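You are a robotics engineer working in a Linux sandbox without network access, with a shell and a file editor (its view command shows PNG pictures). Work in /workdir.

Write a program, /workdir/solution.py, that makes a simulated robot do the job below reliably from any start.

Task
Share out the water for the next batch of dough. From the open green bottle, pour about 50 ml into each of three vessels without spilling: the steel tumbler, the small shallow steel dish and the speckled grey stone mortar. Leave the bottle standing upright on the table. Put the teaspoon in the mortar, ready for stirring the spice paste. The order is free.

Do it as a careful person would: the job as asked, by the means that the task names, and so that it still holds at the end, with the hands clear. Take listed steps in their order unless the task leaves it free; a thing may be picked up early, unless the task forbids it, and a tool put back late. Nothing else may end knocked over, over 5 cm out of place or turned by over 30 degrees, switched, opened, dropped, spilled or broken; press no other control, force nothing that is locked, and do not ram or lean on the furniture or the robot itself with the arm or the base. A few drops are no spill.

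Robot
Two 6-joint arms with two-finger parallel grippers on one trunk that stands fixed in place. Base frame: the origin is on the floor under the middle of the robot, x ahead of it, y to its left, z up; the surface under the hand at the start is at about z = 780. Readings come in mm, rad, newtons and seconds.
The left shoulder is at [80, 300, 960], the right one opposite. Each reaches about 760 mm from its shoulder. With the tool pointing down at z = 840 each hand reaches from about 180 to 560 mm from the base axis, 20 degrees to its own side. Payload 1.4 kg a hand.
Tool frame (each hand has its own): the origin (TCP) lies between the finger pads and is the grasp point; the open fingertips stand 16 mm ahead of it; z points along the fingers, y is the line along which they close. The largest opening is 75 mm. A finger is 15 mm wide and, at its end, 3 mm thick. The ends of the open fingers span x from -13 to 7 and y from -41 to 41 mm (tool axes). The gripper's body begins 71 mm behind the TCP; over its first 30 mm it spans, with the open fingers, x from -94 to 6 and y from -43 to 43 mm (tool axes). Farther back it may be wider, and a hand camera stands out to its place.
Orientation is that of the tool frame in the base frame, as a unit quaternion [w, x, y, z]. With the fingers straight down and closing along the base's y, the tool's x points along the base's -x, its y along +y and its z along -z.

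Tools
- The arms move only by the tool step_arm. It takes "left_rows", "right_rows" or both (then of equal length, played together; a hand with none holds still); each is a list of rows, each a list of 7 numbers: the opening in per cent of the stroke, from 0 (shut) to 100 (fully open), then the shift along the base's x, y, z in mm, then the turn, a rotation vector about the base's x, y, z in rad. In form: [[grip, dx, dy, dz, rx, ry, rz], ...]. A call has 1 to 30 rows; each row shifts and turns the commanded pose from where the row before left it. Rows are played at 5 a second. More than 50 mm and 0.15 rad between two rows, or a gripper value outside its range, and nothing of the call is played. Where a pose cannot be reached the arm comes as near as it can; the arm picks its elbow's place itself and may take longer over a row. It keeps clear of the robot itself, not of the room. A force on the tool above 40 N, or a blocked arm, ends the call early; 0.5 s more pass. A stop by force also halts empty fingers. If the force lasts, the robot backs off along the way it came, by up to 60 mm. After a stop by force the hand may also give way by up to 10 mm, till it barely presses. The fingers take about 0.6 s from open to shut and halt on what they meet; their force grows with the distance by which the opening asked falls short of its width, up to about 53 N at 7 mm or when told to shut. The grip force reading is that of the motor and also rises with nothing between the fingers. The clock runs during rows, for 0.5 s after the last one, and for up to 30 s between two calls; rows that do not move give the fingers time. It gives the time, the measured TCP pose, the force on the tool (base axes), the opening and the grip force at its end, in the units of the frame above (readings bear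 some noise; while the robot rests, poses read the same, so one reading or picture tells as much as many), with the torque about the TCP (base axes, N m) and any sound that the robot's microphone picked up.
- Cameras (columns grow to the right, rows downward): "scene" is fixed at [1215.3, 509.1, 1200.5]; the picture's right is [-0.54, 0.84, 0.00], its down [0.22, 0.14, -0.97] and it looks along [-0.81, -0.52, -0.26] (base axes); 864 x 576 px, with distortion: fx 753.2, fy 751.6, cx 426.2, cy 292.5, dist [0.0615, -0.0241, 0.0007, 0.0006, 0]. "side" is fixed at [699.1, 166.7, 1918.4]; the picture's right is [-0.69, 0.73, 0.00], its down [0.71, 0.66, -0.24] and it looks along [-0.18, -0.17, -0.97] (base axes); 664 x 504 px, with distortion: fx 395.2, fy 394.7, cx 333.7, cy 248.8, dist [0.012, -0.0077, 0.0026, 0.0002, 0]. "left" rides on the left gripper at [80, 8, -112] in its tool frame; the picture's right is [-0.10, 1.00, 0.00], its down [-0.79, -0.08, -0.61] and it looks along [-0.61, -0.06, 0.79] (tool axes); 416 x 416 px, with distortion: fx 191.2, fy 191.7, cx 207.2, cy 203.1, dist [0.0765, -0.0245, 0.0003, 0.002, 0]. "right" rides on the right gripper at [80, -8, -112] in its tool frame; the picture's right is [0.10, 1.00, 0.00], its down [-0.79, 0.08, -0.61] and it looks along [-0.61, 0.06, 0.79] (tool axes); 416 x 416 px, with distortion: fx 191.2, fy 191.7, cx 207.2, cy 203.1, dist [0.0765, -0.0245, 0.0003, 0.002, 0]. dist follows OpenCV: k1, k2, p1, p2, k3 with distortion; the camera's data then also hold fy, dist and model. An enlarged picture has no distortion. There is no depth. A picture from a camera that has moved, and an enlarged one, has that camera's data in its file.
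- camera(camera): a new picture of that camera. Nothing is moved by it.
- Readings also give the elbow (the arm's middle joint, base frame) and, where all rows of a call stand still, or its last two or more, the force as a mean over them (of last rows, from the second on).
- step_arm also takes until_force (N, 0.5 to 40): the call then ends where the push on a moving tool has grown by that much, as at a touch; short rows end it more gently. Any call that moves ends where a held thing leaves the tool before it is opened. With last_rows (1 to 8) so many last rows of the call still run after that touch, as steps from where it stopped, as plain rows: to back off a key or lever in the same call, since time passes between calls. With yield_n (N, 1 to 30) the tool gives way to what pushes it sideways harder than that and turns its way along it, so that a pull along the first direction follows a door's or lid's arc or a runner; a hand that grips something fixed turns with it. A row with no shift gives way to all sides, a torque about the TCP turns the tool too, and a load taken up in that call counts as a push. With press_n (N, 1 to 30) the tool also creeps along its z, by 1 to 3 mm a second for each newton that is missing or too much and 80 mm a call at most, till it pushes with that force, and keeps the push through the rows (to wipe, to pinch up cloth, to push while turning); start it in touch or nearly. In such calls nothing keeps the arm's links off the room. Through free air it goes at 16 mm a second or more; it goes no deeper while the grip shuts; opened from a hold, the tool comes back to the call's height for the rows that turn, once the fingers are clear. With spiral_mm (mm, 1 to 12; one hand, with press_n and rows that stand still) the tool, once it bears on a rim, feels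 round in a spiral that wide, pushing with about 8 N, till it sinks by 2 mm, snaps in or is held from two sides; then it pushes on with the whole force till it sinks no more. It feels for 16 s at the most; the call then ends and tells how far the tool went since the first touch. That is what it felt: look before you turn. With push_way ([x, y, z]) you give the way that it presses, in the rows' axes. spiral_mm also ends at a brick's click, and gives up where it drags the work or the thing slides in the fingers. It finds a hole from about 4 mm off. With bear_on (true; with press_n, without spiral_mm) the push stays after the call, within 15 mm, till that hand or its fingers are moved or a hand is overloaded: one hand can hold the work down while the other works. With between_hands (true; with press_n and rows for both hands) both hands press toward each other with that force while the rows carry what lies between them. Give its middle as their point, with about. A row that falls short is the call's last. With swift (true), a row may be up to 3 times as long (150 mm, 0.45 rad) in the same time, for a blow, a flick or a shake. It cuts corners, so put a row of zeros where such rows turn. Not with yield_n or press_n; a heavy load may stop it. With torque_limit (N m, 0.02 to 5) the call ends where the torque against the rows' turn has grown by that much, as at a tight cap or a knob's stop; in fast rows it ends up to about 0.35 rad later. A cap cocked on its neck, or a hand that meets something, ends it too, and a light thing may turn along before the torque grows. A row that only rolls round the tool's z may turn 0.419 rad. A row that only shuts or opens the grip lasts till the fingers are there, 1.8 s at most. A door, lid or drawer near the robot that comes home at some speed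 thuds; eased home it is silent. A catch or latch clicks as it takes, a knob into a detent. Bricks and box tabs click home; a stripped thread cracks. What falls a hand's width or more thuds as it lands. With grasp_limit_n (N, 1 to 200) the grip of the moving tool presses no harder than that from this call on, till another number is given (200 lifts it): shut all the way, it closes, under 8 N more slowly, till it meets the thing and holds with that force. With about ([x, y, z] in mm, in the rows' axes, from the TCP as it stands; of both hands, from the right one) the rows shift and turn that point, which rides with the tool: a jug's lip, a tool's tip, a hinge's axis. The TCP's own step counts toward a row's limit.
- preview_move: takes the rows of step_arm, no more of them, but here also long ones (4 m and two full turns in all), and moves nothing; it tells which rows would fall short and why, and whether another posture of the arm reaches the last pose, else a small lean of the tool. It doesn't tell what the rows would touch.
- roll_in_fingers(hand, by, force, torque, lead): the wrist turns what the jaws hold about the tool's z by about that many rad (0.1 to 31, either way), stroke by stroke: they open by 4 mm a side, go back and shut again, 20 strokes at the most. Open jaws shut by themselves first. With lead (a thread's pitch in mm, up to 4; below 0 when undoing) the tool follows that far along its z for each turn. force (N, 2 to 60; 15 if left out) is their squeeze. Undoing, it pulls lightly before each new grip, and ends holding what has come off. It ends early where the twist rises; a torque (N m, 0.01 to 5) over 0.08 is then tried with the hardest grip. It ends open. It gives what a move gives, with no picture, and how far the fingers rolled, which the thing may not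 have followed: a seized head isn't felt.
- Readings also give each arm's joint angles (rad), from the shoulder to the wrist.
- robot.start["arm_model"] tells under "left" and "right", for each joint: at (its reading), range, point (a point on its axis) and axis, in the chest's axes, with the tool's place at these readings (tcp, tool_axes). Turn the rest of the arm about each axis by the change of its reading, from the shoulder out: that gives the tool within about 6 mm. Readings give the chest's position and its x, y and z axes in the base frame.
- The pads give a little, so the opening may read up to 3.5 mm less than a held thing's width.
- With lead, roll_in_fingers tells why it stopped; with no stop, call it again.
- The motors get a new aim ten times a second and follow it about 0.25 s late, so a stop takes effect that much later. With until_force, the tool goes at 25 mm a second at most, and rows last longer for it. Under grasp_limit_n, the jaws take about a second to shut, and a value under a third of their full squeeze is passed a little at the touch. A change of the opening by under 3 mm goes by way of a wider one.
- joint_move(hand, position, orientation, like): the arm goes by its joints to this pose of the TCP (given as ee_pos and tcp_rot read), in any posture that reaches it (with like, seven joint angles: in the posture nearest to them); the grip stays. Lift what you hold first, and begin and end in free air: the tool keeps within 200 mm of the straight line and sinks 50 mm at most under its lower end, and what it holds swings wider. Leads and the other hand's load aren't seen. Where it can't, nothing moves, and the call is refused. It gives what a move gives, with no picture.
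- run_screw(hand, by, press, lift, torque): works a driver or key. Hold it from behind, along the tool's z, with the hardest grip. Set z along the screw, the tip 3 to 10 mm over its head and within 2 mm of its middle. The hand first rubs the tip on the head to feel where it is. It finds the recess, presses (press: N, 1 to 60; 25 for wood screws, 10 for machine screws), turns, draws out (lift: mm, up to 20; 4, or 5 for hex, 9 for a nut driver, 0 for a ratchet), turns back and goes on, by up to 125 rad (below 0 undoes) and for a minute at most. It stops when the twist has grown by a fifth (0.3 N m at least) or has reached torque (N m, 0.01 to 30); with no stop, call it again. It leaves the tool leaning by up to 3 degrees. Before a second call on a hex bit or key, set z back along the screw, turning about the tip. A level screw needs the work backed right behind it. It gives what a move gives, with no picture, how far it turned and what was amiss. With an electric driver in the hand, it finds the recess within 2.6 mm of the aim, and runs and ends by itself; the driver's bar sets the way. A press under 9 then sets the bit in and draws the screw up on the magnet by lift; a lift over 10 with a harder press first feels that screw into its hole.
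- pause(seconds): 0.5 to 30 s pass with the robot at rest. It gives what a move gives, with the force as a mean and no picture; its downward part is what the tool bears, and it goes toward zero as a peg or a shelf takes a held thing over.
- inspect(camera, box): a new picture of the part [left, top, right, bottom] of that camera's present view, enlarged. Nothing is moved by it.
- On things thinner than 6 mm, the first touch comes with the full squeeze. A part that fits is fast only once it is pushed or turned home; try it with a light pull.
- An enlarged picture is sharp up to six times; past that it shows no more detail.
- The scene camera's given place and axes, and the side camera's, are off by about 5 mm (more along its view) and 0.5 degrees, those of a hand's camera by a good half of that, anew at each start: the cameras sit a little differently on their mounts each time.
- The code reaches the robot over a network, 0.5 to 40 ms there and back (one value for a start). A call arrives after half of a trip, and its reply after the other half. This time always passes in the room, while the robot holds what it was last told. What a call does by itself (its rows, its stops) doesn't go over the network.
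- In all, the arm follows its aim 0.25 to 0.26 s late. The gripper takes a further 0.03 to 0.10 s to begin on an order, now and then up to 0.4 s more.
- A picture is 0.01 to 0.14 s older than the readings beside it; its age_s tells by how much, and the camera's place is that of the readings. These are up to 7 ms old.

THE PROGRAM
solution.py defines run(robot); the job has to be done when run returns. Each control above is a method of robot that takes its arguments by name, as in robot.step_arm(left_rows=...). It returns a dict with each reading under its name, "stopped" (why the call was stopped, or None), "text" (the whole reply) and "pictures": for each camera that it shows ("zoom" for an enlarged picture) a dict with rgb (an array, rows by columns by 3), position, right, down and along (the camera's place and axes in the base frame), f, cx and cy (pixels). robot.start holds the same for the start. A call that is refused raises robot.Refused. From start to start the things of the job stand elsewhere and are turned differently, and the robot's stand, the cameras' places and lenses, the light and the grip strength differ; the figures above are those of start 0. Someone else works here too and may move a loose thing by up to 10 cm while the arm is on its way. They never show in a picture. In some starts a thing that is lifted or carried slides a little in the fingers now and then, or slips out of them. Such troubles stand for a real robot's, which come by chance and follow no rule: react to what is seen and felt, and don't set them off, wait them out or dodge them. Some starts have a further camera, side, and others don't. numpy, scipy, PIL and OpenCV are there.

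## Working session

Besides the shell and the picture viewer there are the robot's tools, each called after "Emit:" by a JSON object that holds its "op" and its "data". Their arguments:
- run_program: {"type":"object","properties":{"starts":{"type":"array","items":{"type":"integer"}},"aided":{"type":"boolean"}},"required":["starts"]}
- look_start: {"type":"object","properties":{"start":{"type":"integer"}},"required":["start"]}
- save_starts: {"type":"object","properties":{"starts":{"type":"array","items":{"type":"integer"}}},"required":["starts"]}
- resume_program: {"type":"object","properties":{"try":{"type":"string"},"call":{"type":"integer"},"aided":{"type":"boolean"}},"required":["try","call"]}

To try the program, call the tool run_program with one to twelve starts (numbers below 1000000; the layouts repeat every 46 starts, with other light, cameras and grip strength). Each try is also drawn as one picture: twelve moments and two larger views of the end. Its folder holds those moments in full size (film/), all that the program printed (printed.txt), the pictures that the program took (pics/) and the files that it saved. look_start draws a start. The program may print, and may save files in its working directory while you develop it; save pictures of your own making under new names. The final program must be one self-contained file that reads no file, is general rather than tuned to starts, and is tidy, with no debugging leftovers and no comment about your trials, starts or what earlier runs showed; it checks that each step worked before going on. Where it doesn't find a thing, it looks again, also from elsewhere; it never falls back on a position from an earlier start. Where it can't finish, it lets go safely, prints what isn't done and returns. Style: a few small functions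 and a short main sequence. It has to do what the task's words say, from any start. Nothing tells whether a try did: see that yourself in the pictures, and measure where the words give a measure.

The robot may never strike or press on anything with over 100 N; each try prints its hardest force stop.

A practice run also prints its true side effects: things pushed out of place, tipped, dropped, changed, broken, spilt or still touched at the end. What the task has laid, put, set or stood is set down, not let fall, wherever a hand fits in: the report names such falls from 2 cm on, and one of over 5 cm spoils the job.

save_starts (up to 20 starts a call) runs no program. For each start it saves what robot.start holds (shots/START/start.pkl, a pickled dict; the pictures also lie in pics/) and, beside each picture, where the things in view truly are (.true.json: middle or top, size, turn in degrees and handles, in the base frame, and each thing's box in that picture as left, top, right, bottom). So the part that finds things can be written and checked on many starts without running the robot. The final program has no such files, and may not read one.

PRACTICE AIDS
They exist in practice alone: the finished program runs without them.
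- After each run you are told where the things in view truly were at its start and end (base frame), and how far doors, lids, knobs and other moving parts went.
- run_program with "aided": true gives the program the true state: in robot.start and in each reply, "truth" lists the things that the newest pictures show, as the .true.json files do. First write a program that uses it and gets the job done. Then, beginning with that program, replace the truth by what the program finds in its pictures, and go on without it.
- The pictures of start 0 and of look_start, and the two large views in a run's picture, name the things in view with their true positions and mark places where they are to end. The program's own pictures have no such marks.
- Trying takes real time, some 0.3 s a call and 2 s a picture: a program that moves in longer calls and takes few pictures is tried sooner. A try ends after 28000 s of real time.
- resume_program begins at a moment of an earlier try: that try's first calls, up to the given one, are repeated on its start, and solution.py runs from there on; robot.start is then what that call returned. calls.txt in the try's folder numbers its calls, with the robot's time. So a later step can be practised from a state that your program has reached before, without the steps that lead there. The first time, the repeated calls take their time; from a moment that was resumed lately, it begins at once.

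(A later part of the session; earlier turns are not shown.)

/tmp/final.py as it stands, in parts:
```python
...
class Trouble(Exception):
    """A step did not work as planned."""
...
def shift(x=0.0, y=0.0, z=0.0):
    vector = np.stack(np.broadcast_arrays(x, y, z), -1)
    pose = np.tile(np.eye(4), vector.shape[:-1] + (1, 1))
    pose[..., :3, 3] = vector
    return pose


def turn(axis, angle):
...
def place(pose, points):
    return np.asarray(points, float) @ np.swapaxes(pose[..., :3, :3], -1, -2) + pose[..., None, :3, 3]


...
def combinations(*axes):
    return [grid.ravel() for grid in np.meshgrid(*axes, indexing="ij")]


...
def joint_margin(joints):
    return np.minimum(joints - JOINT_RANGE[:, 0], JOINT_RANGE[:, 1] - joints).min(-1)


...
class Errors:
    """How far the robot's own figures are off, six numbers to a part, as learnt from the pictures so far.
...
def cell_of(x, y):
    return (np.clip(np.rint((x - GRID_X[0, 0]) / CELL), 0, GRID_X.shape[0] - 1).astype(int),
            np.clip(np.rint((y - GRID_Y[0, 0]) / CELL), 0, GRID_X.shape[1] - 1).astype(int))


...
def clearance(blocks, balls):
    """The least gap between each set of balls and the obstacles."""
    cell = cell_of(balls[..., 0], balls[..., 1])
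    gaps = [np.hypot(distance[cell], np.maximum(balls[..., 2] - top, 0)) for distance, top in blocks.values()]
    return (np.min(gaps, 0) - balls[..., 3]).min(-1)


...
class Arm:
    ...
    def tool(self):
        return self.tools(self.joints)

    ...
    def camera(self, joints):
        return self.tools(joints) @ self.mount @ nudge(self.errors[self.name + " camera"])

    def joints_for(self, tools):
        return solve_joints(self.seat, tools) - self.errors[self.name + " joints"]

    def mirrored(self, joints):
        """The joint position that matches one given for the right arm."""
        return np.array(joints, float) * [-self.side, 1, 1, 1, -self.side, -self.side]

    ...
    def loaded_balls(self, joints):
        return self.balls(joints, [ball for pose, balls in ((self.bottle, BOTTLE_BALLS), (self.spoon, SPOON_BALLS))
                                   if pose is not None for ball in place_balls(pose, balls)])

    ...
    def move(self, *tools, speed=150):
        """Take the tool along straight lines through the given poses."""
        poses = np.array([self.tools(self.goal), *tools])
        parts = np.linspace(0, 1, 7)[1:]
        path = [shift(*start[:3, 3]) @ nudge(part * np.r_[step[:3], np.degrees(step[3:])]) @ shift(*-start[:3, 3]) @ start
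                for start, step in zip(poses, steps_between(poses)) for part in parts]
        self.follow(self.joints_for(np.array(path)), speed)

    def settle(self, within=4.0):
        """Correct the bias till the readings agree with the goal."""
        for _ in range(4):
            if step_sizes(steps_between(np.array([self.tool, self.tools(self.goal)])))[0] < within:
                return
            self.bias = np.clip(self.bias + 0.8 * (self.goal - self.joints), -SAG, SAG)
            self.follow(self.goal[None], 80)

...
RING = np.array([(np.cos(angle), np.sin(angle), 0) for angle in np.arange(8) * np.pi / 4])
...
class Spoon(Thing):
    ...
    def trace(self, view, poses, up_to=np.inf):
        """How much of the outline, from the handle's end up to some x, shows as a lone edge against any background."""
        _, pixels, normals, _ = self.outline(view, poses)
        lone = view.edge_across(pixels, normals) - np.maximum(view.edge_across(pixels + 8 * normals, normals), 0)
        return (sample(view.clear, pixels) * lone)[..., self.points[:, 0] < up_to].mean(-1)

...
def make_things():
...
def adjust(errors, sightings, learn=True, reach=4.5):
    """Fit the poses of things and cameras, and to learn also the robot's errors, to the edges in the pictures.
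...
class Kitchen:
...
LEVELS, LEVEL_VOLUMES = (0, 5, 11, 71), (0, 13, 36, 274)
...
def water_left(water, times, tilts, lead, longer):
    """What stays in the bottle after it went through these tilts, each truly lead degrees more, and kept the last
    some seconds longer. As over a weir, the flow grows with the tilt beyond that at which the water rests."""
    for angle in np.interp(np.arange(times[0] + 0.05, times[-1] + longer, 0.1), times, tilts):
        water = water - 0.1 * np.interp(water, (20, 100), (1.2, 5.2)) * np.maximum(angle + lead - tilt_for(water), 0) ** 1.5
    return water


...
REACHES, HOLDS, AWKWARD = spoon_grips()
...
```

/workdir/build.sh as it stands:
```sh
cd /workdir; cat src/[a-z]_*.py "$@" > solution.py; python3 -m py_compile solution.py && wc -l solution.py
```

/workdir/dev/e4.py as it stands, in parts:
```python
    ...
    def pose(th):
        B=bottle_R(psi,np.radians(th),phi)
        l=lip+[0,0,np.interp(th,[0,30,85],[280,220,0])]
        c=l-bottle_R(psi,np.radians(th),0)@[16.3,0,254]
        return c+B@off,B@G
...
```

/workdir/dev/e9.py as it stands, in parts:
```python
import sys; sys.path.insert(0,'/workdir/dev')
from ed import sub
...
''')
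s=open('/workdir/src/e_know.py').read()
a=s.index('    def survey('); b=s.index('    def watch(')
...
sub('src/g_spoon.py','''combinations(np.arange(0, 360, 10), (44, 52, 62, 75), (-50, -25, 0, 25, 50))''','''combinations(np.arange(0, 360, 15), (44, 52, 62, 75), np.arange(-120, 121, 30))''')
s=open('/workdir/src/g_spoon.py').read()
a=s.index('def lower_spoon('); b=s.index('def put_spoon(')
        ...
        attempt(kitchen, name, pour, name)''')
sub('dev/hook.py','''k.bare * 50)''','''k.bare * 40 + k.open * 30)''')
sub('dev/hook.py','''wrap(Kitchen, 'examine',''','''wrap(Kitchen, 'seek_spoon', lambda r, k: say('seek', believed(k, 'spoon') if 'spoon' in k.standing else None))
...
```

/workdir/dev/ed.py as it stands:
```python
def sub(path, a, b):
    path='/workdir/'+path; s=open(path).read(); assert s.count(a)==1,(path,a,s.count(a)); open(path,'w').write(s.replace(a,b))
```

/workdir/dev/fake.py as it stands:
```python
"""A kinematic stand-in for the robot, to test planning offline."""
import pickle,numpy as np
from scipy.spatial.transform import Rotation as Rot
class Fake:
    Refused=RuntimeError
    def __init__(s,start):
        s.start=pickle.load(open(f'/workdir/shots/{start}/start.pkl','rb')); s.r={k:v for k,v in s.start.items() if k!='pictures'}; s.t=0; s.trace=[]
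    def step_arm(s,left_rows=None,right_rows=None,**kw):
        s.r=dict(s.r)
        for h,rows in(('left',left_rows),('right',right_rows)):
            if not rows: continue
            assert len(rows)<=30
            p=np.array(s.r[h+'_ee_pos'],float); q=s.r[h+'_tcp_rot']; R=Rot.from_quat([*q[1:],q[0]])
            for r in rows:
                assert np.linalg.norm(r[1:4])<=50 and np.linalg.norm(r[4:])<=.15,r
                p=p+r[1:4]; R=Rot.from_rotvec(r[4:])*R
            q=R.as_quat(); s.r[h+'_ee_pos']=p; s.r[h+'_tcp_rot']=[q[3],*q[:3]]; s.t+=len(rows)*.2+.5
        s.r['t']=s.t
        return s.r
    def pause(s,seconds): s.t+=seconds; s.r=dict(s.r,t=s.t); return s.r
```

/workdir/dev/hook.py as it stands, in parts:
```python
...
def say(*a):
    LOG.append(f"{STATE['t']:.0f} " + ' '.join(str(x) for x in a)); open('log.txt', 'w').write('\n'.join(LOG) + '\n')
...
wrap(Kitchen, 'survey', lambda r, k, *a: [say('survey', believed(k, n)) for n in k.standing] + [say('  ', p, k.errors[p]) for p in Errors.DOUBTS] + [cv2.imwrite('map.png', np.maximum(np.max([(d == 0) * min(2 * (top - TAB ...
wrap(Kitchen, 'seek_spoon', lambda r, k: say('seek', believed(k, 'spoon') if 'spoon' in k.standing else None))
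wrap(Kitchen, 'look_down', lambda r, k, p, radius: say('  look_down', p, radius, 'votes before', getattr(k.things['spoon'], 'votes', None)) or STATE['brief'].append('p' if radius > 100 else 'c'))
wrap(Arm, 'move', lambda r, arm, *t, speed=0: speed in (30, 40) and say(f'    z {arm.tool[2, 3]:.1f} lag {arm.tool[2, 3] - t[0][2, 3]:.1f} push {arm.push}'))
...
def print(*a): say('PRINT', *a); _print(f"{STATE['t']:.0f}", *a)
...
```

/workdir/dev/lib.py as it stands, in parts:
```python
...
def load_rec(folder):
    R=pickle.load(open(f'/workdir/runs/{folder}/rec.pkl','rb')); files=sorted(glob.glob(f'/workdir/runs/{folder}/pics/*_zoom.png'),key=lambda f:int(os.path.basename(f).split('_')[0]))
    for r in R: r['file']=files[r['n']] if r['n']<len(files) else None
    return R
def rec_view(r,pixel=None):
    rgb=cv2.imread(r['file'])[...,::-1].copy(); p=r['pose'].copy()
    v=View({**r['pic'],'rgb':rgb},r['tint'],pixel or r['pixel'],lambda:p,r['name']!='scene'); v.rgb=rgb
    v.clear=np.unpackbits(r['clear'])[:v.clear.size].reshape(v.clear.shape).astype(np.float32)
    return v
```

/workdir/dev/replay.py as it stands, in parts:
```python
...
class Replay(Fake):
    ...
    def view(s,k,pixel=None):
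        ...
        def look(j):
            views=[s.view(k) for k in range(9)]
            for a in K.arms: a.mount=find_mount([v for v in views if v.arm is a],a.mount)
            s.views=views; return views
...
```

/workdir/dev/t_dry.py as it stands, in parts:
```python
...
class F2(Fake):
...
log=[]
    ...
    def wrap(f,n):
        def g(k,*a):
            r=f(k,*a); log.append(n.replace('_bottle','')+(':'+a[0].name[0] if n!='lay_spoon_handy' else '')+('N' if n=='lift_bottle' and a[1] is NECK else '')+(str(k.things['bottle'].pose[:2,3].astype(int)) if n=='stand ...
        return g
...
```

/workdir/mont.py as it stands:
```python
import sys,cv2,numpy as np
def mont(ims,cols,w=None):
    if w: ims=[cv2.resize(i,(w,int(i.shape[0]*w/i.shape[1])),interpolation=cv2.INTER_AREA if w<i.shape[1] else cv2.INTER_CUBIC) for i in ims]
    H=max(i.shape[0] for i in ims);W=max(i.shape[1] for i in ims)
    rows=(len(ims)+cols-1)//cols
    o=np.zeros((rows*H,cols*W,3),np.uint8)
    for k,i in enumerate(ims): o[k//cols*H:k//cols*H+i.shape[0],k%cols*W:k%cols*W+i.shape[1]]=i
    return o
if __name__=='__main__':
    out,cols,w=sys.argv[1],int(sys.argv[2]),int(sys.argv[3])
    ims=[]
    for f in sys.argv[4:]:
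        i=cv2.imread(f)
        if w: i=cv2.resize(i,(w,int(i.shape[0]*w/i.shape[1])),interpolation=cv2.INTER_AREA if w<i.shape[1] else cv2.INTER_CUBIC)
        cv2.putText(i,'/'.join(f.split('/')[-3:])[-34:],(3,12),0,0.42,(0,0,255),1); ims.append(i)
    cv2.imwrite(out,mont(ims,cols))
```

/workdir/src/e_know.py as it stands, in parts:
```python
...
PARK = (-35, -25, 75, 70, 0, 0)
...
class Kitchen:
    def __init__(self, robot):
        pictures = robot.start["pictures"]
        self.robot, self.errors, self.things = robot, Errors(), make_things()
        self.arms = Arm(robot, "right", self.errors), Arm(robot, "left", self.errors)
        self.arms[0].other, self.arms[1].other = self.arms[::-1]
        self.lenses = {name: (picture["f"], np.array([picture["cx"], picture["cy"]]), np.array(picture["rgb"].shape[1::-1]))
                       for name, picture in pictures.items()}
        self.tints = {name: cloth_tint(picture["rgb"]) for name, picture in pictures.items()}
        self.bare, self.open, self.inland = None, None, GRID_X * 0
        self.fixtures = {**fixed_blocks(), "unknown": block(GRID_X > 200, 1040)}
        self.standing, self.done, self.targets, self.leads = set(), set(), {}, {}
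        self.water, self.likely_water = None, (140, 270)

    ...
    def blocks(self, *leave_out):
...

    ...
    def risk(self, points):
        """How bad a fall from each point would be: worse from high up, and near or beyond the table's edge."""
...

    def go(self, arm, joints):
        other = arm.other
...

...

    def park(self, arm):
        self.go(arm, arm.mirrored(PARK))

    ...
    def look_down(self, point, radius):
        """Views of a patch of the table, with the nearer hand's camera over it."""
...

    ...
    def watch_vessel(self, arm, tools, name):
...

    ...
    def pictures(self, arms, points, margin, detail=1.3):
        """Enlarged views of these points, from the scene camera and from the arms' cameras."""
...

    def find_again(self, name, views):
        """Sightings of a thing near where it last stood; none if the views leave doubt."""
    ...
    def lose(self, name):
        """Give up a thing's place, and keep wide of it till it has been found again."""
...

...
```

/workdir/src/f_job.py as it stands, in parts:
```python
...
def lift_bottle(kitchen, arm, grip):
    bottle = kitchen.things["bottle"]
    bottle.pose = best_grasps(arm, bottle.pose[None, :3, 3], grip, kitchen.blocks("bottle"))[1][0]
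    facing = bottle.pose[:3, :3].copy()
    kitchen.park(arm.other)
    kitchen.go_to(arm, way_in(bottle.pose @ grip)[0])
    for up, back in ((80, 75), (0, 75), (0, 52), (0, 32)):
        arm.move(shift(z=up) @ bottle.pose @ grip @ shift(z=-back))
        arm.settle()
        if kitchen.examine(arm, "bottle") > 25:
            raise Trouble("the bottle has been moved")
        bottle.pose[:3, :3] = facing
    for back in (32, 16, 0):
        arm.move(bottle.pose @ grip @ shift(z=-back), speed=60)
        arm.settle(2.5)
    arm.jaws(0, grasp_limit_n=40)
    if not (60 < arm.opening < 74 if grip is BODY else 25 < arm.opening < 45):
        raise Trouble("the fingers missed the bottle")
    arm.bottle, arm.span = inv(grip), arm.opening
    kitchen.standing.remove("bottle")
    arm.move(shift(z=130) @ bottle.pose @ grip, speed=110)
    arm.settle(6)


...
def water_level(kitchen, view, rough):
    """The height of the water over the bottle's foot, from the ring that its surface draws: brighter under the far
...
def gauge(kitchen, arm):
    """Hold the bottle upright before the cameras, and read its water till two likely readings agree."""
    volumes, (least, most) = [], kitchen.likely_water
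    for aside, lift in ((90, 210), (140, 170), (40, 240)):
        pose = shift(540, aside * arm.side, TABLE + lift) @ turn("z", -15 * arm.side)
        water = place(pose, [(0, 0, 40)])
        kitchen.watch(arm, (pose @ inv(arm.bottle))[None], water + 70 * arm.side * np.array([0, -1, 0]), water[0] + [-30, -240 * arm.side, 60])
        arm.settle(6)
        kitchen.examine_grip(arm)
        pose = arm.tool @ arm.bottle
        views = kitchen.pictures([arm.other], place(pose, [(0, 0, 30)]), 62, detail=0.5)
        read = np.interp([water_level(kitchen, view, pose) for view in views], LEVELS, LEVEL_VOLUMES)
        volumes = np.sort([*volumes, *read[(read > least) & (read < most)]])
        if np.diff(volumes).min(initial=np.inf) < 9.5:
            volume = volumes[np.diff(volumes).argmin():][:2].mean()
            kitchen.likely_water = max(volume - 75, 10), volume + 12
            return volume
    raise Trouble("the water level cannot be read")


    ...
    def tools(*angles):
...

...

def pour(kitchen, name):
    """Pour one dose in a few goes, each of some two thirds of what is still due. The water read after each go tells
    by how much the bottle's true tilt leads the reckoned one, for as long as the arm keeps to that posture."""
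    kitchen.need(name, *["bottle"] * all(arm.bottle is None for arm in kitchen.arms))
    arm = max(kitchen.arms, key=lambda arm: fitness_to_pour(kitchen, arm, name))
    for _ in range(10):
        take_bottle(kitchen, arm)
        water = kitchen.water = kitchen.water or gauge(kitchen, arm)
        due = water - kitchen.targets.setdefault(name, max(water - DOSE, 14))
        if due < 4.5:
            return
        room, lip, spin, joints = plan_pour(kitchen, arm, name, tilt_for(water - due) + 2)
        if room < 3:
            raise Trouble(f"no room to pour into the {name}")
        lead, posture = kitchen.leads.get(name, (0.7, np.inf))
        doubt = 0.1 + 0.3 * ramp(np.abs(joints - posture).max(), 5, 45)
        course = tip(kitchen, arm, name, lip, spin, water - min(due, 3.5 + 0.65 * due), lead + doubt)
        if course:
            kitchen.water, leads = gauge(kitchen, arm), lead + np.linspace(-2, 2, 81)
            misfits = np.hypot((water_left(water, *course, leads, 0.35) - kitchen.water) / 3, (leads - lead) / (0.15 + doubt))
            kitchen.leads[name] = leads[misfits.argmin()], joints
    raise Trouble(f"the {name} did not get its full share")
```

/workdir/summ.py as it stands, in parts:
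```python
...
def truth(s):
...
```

View /workdir/v/m.png

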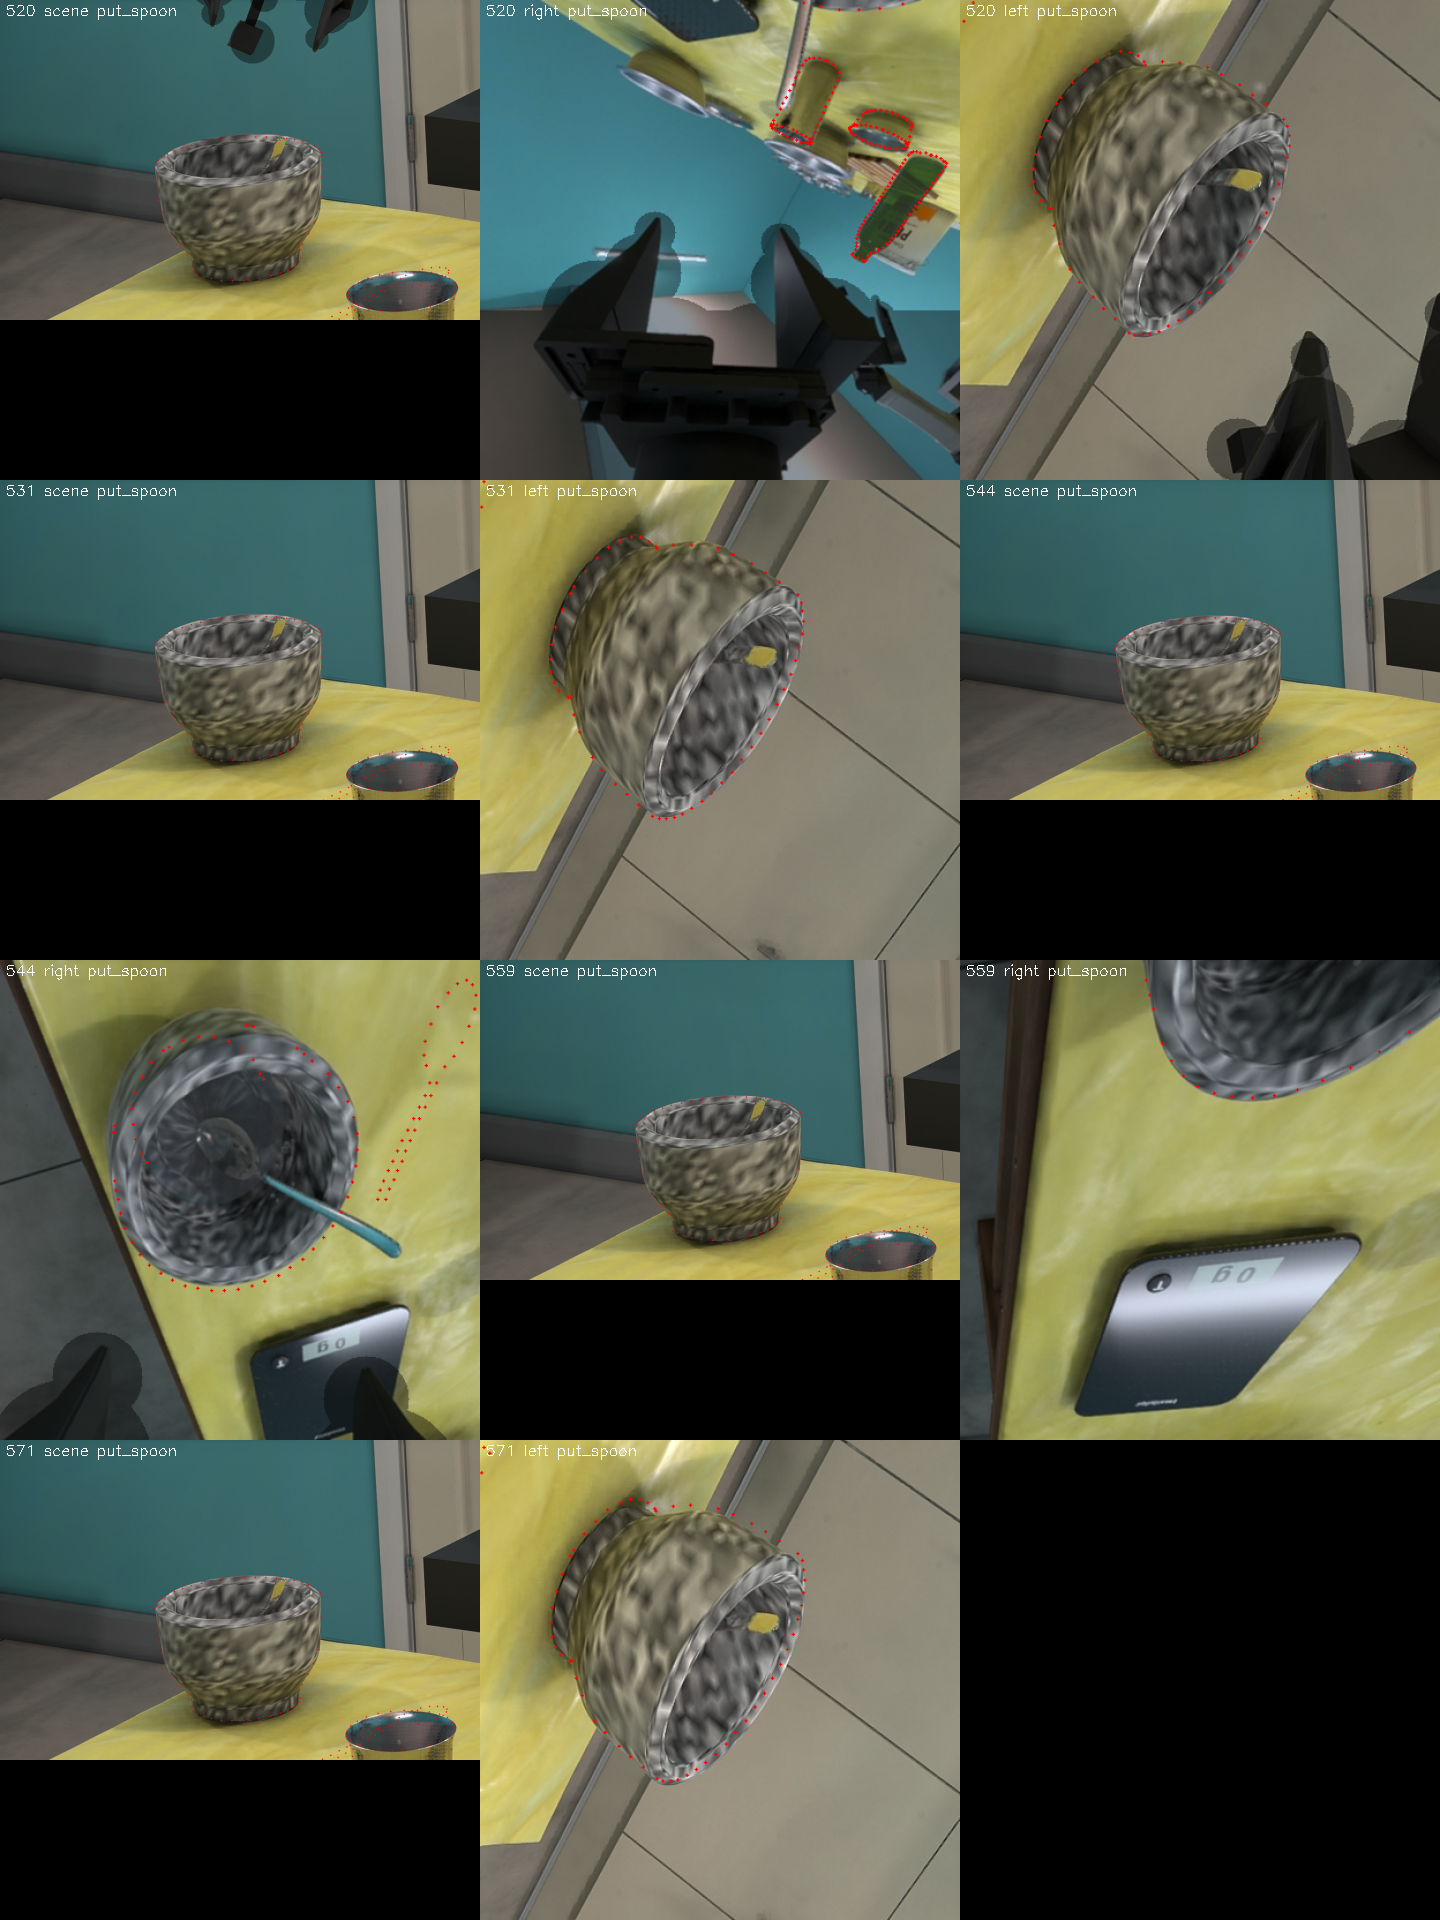

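```bash
cd /workdir; rm -rf src_old5; cp -r src src_old5; cat > dev/t_gauge.py <<'E'
from lib import *
import re
rows=[]
for d in sorted(sum([glob.glob(f'/workdir/runs/{r}_start*') for r in ('017','021','022','023')],[])):
    cur=None; lev=[]; seen=set()
    for l in open(d+'/log.txt').read().split('\n'):
        m=re.search(r'TIP (\w+) (\w+) goal ([\d.]+) lead (\S+) spin (\S+) head (\S+) h (\S+) from ([\d.]+) model ([\d.]+) course (\[.*?\]) (\[.*?\])',l)
        if m: cur=m; lev=[]
        m=re.search(r'level (\w+) ([\d.]+)',l)
        if m: lev.append(float(m[2]))
        m=re.search(r'GAUGE ([\d.]+)',l)
        if m and cur:
            lead=float(cur[4])-(0.4 if cur[1] not in seen else 0.12); first=cur[1] not in seen; seen.add(cur[1])
            lo,mid,hi=water_left(float(cur[8]),eval(cur[10]),eval(cur[11]),lead+np.array([0.7,0,-0.7]),0.35)
            rows.append((d[14:],cur[1],first,mid,(hi-lo)/2,float(m[1]),np.interp(lev,LEVELS,LEVEL_VOLUMES))); cur=None
for a,b in((0,40),(40,60),(60,100),(100,135),(135,200)):
    for f in (True,False):
        e=np.array([(r[5]-r[3],r[4]) for r in rows if a<=r[3]<b and r[2]==f])
        if len(e): print(a,b,f,len(e),'mean %.1f sd %.1f min %.1f max %.1f sens %.1f'%(e[:,0].mean(),e[:,0].std(),e[:,0].min(),e[:,0].max(),e[:,1].mean()))
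V=np.arange(0,270,0.5); n=0
for name,ves,first,mid,sens,g,rd in rows:
    doubt=2+sens
    for k in range(2,len(rd)+1,2):
        b=np.log(0.1+np.exp(-0.5*((V[:,None]-rd[:k])/4.5)**2)).sum(1)-0.5*((V-mid)/doubt)**2
        v=V[b.argmax()]; ok=np.count_nonzero(np.abs(rd[:k]-v)<6.5)>1
        if ok: break
    if not ok or abs(v-g)>2.5: print(name,ves,'model %.0f doubt %.0f old %.0f new %.0f'%(mid,doubt,g,v),ok,rd.round())
print(len(rows))
E
cd dev; python3 t_gauge.py
```

```text
0 40 True 1 mean -0.7 sd 0.0 min -0.7 max -0.7 sens 4.1
0 40 False 35 mean -4.1 sd 4.3 min -21.3 max 2.7 sens 3.5
40 60 True 40 mean 2.4 sd 3.7 min -2.6 max 12.4 sens 6.0
40 60 False 14 mean -2.5 sd 3.4 min -11.9 max 1.9 sens 4.3
60 100 True 6 mean -0.3 sd 2.7 min -5.3 max 3.2 sens 13.2
60 100 False 79 mean 0.4 sd 2.9 min -7.4 max 13.3 sens 7.7
100 135 True 35 mean 2.0 sd 5.1 min -7.4 max 14.8 sens 13.3
100 135 False 28 mean -0.6 sd 2.2 min -7.6 max 5.3 sens 7.4
135 200 True 41 mean 4.2 sd 6.0 min -9.7 max 18.1 sens 13.3
135 200 False 45 mean -0.6 sd 3.4 min -7.8 max 6.0 sens 10.2
017_start25 mortar model 133 doubt 8 old 135 new 130 True [135. 125. 134. 131.]
017_start25 dish model 36 doubt 5 old 22 new 38 True [40. 22. 37. 23.]
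021_start25 mortar model 156 doubt 15 old 154 new 159 True [164. 154. 163. 155.]
021_start25 mortar model 135 doubt 10 old 127 new 133 True [138. 127. 135. 127.]
021_start25 dish model 31 doubt 5 old 22 new 26 True [35. 23. 25. 22.]
021_start51 mortar model 155 doubt 16 old 161 new 155 True [150. 160. 156. 162.]
022_start50 dish model 34 doubt 5 old 24 new 28 True [27. 22.]
022_start53 tumbler model 104 doubt 15 old 114 new 108 True [114. 102. 113. 106.]
022_start56 dish model 31 doubt 6 old 24 new 30 True [37. 24. 36. 24.]
022_start64 dish model 48 doubt 7 old 45 new 48 True [18. 45. 53. 46.]
022_start65 dish model 44 doubt 6 old 45 new 42 True [47. 37. 44. 13.]
022_start65 dish model 40 doubt 5 old 30 new 33 True [40. 27. 30. 30.]
023_start54 dish model 33 doubt 6 old 30 new 34 True [40. 30. 31. 30.]
023_start69 dish model 33 doubt 5 old 27 new 33 True [27. 39. 27. 71.]
023_start70 dish model 36 doubt 6 old 15 new 34 True [30. 17. 38. 13.]
324
```

```bash
cd /workdir; cat > /tmp/e.py <<'E'
import sys; sys.path.insert(0,'/workdir/dev')
from ed import sub
F,G,K='/workdir/src/f_job.py','/workdir/src/g_spoon.py','/workdir/src/e_know.py'
sub(K,"self.water, self.likely_water = None, (140, 270)","self.water, self.likely_water = None, (200, 30)")
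sub(F,'''    """Hold the bottle upright before the cameras, and read its water till two likely readings agree."""
    volumes, (least, most) = [], kitchen.likely_water
''','''    """Hold the bottle upright before the cameras, and read its water till two readings agree with the amount that
    is likeliest by all the readings, any of which may be wild, and by what is expected."""
    volumes, readings, (expected, doubt) = np.arange(5, 270, 0.5), np.zeros(0), kitchen.likely_water
''')
sub(F,'''        read = np.interp([water_level(kitchen, view, pose) for view in views], LEVELS, LEVEL_VOLUMES)
        volumes = np.sort([*volumes, *read[(read > least) & (read < most)]])
        if np.diff(volumes).min(initial=np.inf) < 9.5:
            volume = volumes[np.diff(volumes).argmin():][:2].mean()
            kitchen.likely_water = max(volume - 75, 10), volume + 12
            return volume
''','''        readings = np.r_[readings, np.interp([water_level(kitchen, view, pose) for view in views], LEVELS, LEVEL_VOLUMES)]
        support = np.log(0.1 + np.exp(-0.5 * ((volumes[:, None] - readings) / 4.5) ** 2)).sum(1)
        volume = volumes[(support - 0.5 * ((volumes - expected) / doubt) ** 2).argmax()]
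        if np.count_nonzero(np.abs(readings - volume) < 5.5) > 1:
            kitchen.likely_water = volume - 10, 20
            return volume
    kitchen.likely_water = expected, 1.4 * doubt
''')
sub(F,'''            kitchen.water, leads = gauge(kitchen, arm), lead + np.linspace(-2, 2, 81)
            misfits = np.hypot((water_left(water, *course, leads, 0.35) - kitchen.water) / 3, (leads - lead) / (0.15 + doubt))
            kitchen.leads[name] = leads[misfits.argmin()], joints
''','''            kitchen.leads[name] = learn_lead(kitchen, arm, partial(water_left, water, *course, longer=0.35), lead, doubt), joints
''')
sub(F,'''def pour(kitchen, name):
''','''def learn_lead(kitchen, arm, left_by, lead, doubt):
    """Read the water after a go. Returns the lead that accounts for it best; left_by reckons it from the lead."""
    most, expected, least = left_by(lead + np.array([-0.7, 0, 0.7]))
    kitchen.likely_water = expected, 2 + (most - least) / 2
    kitchen.water, leads = gauge(kitchen, arm), lead + np.linspace(-2, 2, 81)
    return leads[np.hypot((left_by(leads) - kitchen.water) / 3, (leads - lead) / (0.15 + doubt)).argmin()]


def pour(kitchen, name):
''')
sub(K,'''    def park(self, arm):
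''','''    def lift(self, arm, height):
        """Raise what the hand has just taken, and bring it in from the table's edge as far as the cloth is free."""
        start, parts = shift(z=20) @ arm.tools(arm.goal), np.linspace(0.2, 1, 5)
        x, y = combinations(range(-90, 91, 30), range(-90, 91, 30))
        level = shift(np.outer(x, parts), np.outer(y, parts)) @ start
        rising = shift(z=(height - 20) * parts) @ level
        room = np.minimum(clearance(self.blocks("table"), arm.loaded_balls(arm.joints_for(level))),
                          3 * joint_margin(arm.joints_for(rising)))
        tolls = (np.maximum(40 - room, 0) / 8) ** 2 + self.risk(rising[..., :3, 3])
        arm.move(start, rising[(tolls.mean(1) + 0.005 * np.hypot(x, y)).argmin(), -1], speed=100)

    def park(self, arm):
''')
sub(F,'''    arm.move(shift(z=130) @ bottle.pose @ grip, speed=110)
    arm.settle(6)
''','''    kitchen.lift(arm, 130)
    arm.settle(6)
''')
E
python3 /tmp/e.py; cat dev/t_dry.py; cat dev/fake.py | head -80
```

```text
import lib, t_plan
from t_plan import *
G=lib.__dict__
class F2(Fake):
    def step_arm(s,left_rows=None,right_rows=None,**kw):
        super().step_arm(left_rows,right_rows)
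        for h,rows in(('left',left_rows),('right',right_rows)):
            if rows:
                g=rows[-1][0]
                if g>0: s.r[h+'_opening']=g*.75
                elif 'grasp_limit_n' in kw: z=s.r[h+'_ee_pos'][2]-780; s.r[h+'_opening']=6 if z<50 else 70 if z<200 else 32
                a=[a for a in K.arms if a.name==h][0]; a.reading=s.r
                o=a.other; b=a.loaded_balls(a.joints); g=gap_between(b,o.loaded_balls(o.joints))
                if g<20: import traceback; print(h,round(g),[f.name for f in traceback.extract_stack()][-7:-1],a.tool[:3,3],a.other.tool[:3,3],a.other.joints)
                s.low=min(s.low,g); s.n+=1
        s.r['stopped']=None; s.r['t']=s.t
        return s.r
t_plan.Fake=F2
Kitchen.picture=lambda *a,**k:[]
Kitchen.examine=lambda *a:0.
def eg(k,arm,*a,**kw): pass
_lr=let_run
def lr(arm,*a):
    t,p=_lr(arm,*a); K.true=water_left(K.true,t,tilt(p@arm.bottle),0.5,.35); log.append(round(K.true)); return t,p
G['let_run']=lr
Kitchen.examine_grip=eg; Kitchen.true=181
Kitchen.pictures=lambda k,*a,**kw:[0,0] if kw else []
G['water_level']=lambda k,*a:np.interp(k.true,LEVEL_VOLUMES,LEVELS)
G['best_slide']=lambda g,s:g
def sim(k):
    for idle in k.arms: k.watch_vessel(idle, idle.tools(idle.mirrored(PARK))[None], "mortar")
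    return True
G['spoon_in_mortar']=sim
log=[]
_f=Arm.follow
def fo(a,path,speed=150):
    if a.loaded:
        p=a.tools(blend(np.vstack([a.goal,path]),np.linspace(0,len(path),30)))[:,:3,3]; k='spoon' if a.spoon is not None else 'bottle'
        h,e=STAT.get(k,(0,999)); STAT[k]=(max(h,int(p[:,2].max()-TABLE)),min(e,int(K.inland[cell_of(p[:,0],p[:,1])].min())))
    _f(a,path,speed)
Arm.follow=fo; STAT={}
for n in('lift_bottle','stand_bottle','lift_spoon','lay_spoon_handy'):
    def wrap(f,n):
        def g(k,*a):
            r=f(k,*a); log.append(n.replace('_bottle','')+(':'+a[0].name[0] if n!='lay_spoon_handy' else '')+('N' if n=='lift_bottle' and a[1] is NECK else '')+(str(k.things['bottle'].pose[:2,3].astype(int)) if n=='stand_bottle' else '')); return r
        return g
    G[n]=wrap(G[n],n)
for s in [int(x) for x in sys.argv[1:]] or range(36):
    K=kitchen_for(s); K.robot.low=999; K.robot.n=0; K.true=181; t0=time.time(); log.clear(); STAT.clear()
    G['Kitchen']=lambda r:K; G['Kitchen'].need=Kitchen.need
    G['run'](K.robot); print(s,f'sim {K.robot.t:.0f}s calls {K.robot.n} cpu {time.time()-t0:.0f} gap {K.robot.low:.0f}',STAT,*log,flush=True)
"""A kinematic stand-in for the robot, to test planning offline."""
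import pickle,numpy as np
from scipy.spatial.transform import Rotation as Rot
class Fake:
    Refused=RuntimeError
    def __init__(s,start):
        s.start=pickle.load(open(f'/workdir/shots/{start}/start.pkl','rb')); s.r={k:v for k,v in s.start.items() if k!='pictures'}; s.t=0; s.trace=[]
    def step_arm(s,left_rows=None,right_rows=None,**kw):
        s.r=dict(s.r)
        for h,rows in(('left',left_rows),('right',right_rows)):
            if not rows: continue
            assert len(rows)<=30
            p=np.array(s.r[h+'_ee_pos'],float); q=s.r[h+'_tcp_rot']; R=Rot.from_quat([*q[1:],q[0]])
            for r in rows:
                assert np.linalg.norm(r[1:4])<=50 and np.linalg.norm(r[4:])<=.15,r
                p=p+r[1:4]; R=Rot.from_rotvec(r[4:])*R
            q=R.as_quat(); s.r[h+'_ee_pos']=p; s.r[h+'_tcp_rot']=[q[3],*q[:3]]; s.t+=len(rows)*.2+.5
        s.r['t']=s.t
        return s.r
    def pause(s,seconds): s.t+=seconds; s.r=dict(s.r,t=s.t); return s.rTraceback (most recent call last):
  File "/tmp/e.py", line 4, in <module>
    sub(K,"self.water, self.likely_water = None, (140, 270)","self.water, self.likely_water = None, (200, 30)")
    ~~~^^^^^^^^^^^^^^^^^^^^^^^^^^^^^^^^^^^^^^^^^^^^^^^^^^^^^^^^^^^^^^^^^^^^^^^^^^^^^^^^^^^^^^^^^^^^^^^^^^^^^^^^
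  File "/workdir/dev/ed.py", line 2, in sub
    path='/workdir/'+path; s=open(path).read(); assert s.count(a)==1,(path,a,s.count(a)); open(path,'w').write(s.replace(a,b))
                             ~~~~^^^^^^
FileNotFoundError: [Errno 2] No such file or directory: '/workdir//workdir/src/e_know.py'
```

```bash
cd /workdir; sed -i "s#'/workdir/src/#'src/#g; s#def lift(self, arm, height):#def lift(self, arm, height, *leave_out):#; s#shift(z=20) @ arm.tools(arm.goal), np.linspace#shift(z=30) @ arm.tool, np.linspace#; s#(height - 20)#(height - 30)#; s#clearance(self.blocks(\"table\"), arm.loaded#clearance(self.blocks(\"table\", *leave_out), arm.loaded#" /tmp/e.py; cat >> /tmp/e.py <<'E'
sub(G,'''    arm.move(shift(z=90) @ spoon.pose @ REACHES[grip], speed=90)
    if not 1 < arm.opening < 14:
        raise Trouble("the spoon is not in the fingers")
    arm.spoon = inv(HOLDS[grip])
''','''    arm.spoon = inv(HOLDS[grip])
    kitchen.lift(arm, 85, "spoon")
    if not 1 < arm.opening < 14:
        arm.spoon = None
        raise Trouble("the spoon is not in the fingers")
''')
sub(G,'''    """Whether two cameras show the spoon's handle leaning on the mortar's rim. If need be, each hand takes a better look."""
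    mortar, spoon, views = kitchen.things["mortar"], kitchen.things["spoon"], {}
''','''    """Whether two views show the spoon's handle leaning on the mortar's rim. If need be, a hand looks down on it
    from several sides."""
    mortar, spoon = kitchen.things["mortar"], kitchen.things["spoon"]
''')
sub(G,'''    for idle in (None, *kitchen.arms):
        if idle:
            kitchen.watch_vessel(idle, idle.tools(idle.mirrored(PARK))[None], "mortar")
        watchers = [arm for arm in kitchen.arms if arm is not idle]
        views.update({view.arm: view for view in kitchen.pictures(watchers, place(mortar.pose, mortar.core), 90)})
        adjust(kitchen.errors, kitchen.find_again("mortar", views.values()) or kitchen.lose("mortar"))
        if len(views) > 1 and np.sort([spoon.trace(view, mortar.pose @ leans, -45) for view in views.values()], 0)[-2].max() > 0.3:
            return True
''','''    views = kitchen.pictures(kitchen.arms, place(mortar.pose, mortar.core), 90)
    for side in (None, *RING[::3]):
        if side is not None:
            views += kitchen.look_down(place(mortar.pose, mortar.core).mean(0), 80, 90 * side)[1:]
        adjust(kitchen.errors, kitchen.find_again("mortar", views) or kitchen.lose("mortar"))
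        if len(views) > 1 and np.sort([spoon.trace(view, mortar.pose @ leans, -45) for view in views], 0)[-2].max() > 0.3:
            return True
''')
sub(K,'''    def look_down(self, point, radius):
        """Views of a patch of the table, with the nearer hand's camera over it."""
''','''    def look_down(self, point, radius, aside=0):
        """Views of a level patch, with the nearer hand's camera over it."""
''')
sub(K,"marks, point + [0, 0, 240 + radius])","marks, point + aside + [0, 0, 240 + radius])")
E
python3 /tmp/e.py; grep -n "watch_vessel\|outlook" src/*.py; grep -n "def lift" -A13 src/e_know.py
```

```text
src/e_know.py:209:    def outlook(self, arm, name):
src/e_know.py:215:    def watch_vessel(self, arm, tools, name):
src/e_know.py:216:        self.watch(arm, tools, *self.outlook(arm, name), name)
src/e_know.py:220:        marks, eye = self.outlook(arm, name)
src/f_job.py:242:    kitchen.watch_vessel(arm, tools(70, 83, 89, tilt_for(goal)), name)
src/g_spoon.py:164:    kitchen.watch_vessel(arm, way_to_rest(mortar.pose @ rest @ inv(arm.spoon)), "mortar")
74:    def lift(self, arm, height, *leave_out):
75-        """Raise what the hand has just taken, and bring it in from the table's edge as far as the cloth is free."""
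76-        start, parts = shift(z=30) @ arm.tool, np.linspace(0.2, 1, 5)
77-        x, y = combinations(range(-90, 91, 30), range(-90, 91, 30))
78-        level = shift(np.outer(x, parts), np.outer(y, parts)) @ start
79-        rising = shift(z=(height - 30) * parts) @ level
80-        room = np.minimum(clearance(self.blocks("table", *leave_out), arm.loaded_balls(arm.joints_for(level))),
81-                          3 * joint_margin(arm.joints_for(rising)))
82-        tolls = (np.maximum(40 - room, 0) / 8) ** 2 + self.risk(rising[..., :3, 3])
83-        arm.move(start, rising[(tolls.mean(1) + 0.005 * np.hypot(x, y)).argmin(), -1], speed=100)
84-
85-    def park(self, arm):
86-        self.go(arm, arm.mirrored(PARK))
87-
```

```bash
cd /workdir; python3 - <<'E'
import sys; sys.path.insert(0,'dev')
from ed import sub
sub('src/g_spoon.py','''            views += kitchen.look_down(place(mortar.pose, mortar.core).mean(0), 80, 90 * side)[1:]
''','''            views += [view for view in kitchen.look_down(place(mortar.pose, mortar.core).mean(0), 80, 90 * side) if view.arm]
''')
sub('dev/hook.py',"lambda r, k, p, radius: say('  look_down'","lambda r, k, p, radius, *a: say('  look_down'")
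sub('dev/hook.py',"wrap(Kitchen, 'seek_spoon'","wrap(Kitchen, 'lift', lambda r, k, arm, *a: say('  lifted to', arm.tool[:3, 3], arm.opening))\nwrap(Kitchen, 'seek_spoon'")
sub('dev/t_dry.py','''    for idle in k.arms: k.watch_vessel(idle, idle.tools(idle.mirrored(PARK))[None], "mortar")
''','''    m=k.things['mortar']
    for side in RING[::3]: k.look_down(place(m.pose, m.core).mean(0), 80, 90 * side); a=k.arms[int(m.pose[1,3]>=0)]; log.append((a.camera(a.joints)[:3,3]-m.pose[:3,3]).astype(int))
''')
sub('dev/t_dry.py',"Arm.follow=fo; STAT={}","""Arm.follow=fo; STAT={}
_l=Kitchen.lift
def li(k,arm,*a):
    p=arm.tool[:3,3]; _l(k,arm,*a); q=arm.tool[:3,3]; log.append(f"up{(q-p).round().astype(int)} edge {k.inland[cell_of(*p[:2])]:.0f}>{k.inland[cell_of(*q[:2])]:.0f}")
Kitchen.lift=li""")
E
cat > dev/t_inm.py <<'E'
from lib import *
T=make_things(); spoon=T['spoon']
heading, rim, skew, slope = combinations(range(0, 360, 3), (44, 48, 52), range(-30, 31, 6), range(40, 65, 4))
leans = turn("z", heading) @ shift(-rim, 0, 88) @ turn("z", skew) @ turn("y", slope) @ shift(63, 0, -7)
for run in sys.argv[1:]:
    R=load_rec(run); idx=[i for i,r in enumerate(R) if 'spoon_in_mortar' in r['by'] and r['name']=='right' and r['file']]
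    S=[]
    for i in idx:
        r=R[i]; m=R[min(i+1,len(R)-1)]['things']['mortar']; e=r['pose'][:3,3]-m[:3,3]
        if np.hypot(*e[:2])<200 and e[2]>280:
            v=rec_view(r); th=copy(T['mortar']); th.pose=m; adjust(Errors(),[(v,th,m)],learn=False)
            S.append(spoon.trace(v,th.pose@leans,-45)); print(run,round(r['t']),e.round(),round(S[-1].max(),2))
    print('pairs',[round(float(np.minimum(S[i],S[j]).max()),2) for i in range(len(S)) for j in range(i)][:40])
E
cd dev; python3 t_inm.py 023_start67 023_start74; python3 t_dry.py 2 4 7 17 28
```

```text
023_start67 544 [-152.  -51.  325.] 0.88
023_start67 559 [-103. -150.  332.] 0.14
023_start67 586 [-14. -66. 315.] 0.84
023_start67 707 [ -53. -108.  281.] 0.83
023_start67 847 [-125.  -74.  294.] 0.86
023_start67 1062 [ -85. -136.  313.] 0.81
023_start67 1205 [-105.  -94.  341.] 0.83
023_start67 1336 [-32. -77. 312.] 0.67
023_start67 1535 [ 12.  -6. 298.] 0.88
023_start67 1808 [ 23. -84. 288.] 0.84
pairs [0.03, 0.78, 0.03, 0.81, 0.03, 0.8, 0.85, 0.02, 0.78, 0.81, 0.8, 0.08, 0.78, 0.81, 0.8, 0.8, 0.05, 0.82, 0.8, 0.79, 0.8, 0.66, 0.03, 0.67, 0.67, 0.66, 0.67, 0.67, 0.79, 0.02, 0.83, 0.82, 0.76, 0.8, 0.79, 0.67, 0.77, 0.03, 0.82, 0.73]
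023_start74 687 [-13. -79. 301.] 0.05
023_start74 802 [ 29. -21. 294.] 0.09
023_start74 939 [-14. -63. 288.] 0.1
023_start74 1412 [ -96. -126.  328.] 0.23
023_start74 1731 [-11. -95. 297.] 0.1
023_start74 1859 [ -73. -128.  291.] 0.22
pairs [-0.02, 0.04, -0.03, 0.0, -0.01, 0.04, 0.01, -0.02, 0.01, -0.01, 0.0, -0.01, 0.06, 0.14, -0.0]
2 sim 311s calls 198 cpu 64 gap 60 {'bottle': (322, -45), 'spoon': (345, 39)} up[  0   0 130] edge 255>255 lift:r 158 140 132 110 89 84 51 37 stand:r[416 128] up[-30  90  85] edge 48>93 lift_spoon:r lay_spoon_handy up[ 0  0 85] edge 139>139 lift_spoon:r [-128  161  319] [-155  107  367] [-172   47  397]
4 sim 307s calls 194 cpu 65 gap 94 {'bottle': (376, -84), 'spoon': (231, 60)} up[ 90   0 130] edge 40>128 lift:rN stand:r[ 440 -183] up[  0   0 130] edge 176>176 lift:r 158 140 132 110 90 84 54 39 35 stand:r[ 512 -135] up[30 30 85] edge 60>88 lift_spoon:r [-14  14 356] [-64  60 405] [-43 -49 358]
7 sim 317s calls 178 cpu 64 gap 46 {'bottle': (322, 52), 'spoon': (231, 24)} up[ 30 -90 130] edge 52>84 lift:l 158 140 132 110 90 84 54 39 35 stand:l[464 151] up[60 90 85] edge 24>84 lift_spoon:r [-41  49 353] [-64  64 407] [-25 -72 378]
17 sim 300s calls 195 cpu 70 gap 59 {'bottle': (376, 130), 'spoon': (252, -11)} up[  0   0 130] edge 153>153 lift:lN stand:l[416 151] up[  0   0 130] edge 130>130 lift:l 158 140 132 110 90 84 54 39 35 stand:l[560 247] up[-60  60  85] edge -11>-11 lift_spoon:r [-42 -32 359] [-100    1  386] [-43 -73 368]
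28 sim 341s calls 225 cpu 68 gap 56 {'bottle': (376, -32), 'spoon': (272, 32)} up[ 90   0 130] edge 32>124 lift:rN stand:r[ 463 -279] up[  0   0 130] edge 224>224 lift:r 158 140 132 110 90 84 54 39 35 stand:r[560   8] up[90 90 85] edge 32>120 lift_spoon:r lay_spoon_handy up[ 0 60 85] edge 128>128 lift_spoon:r [ 16 -33 336] [-64  62 407] [-27 -38 362]
```

```bash
cd /workdir; sh build.sh dev/hook.py
```

```text
1616 solution.py
```

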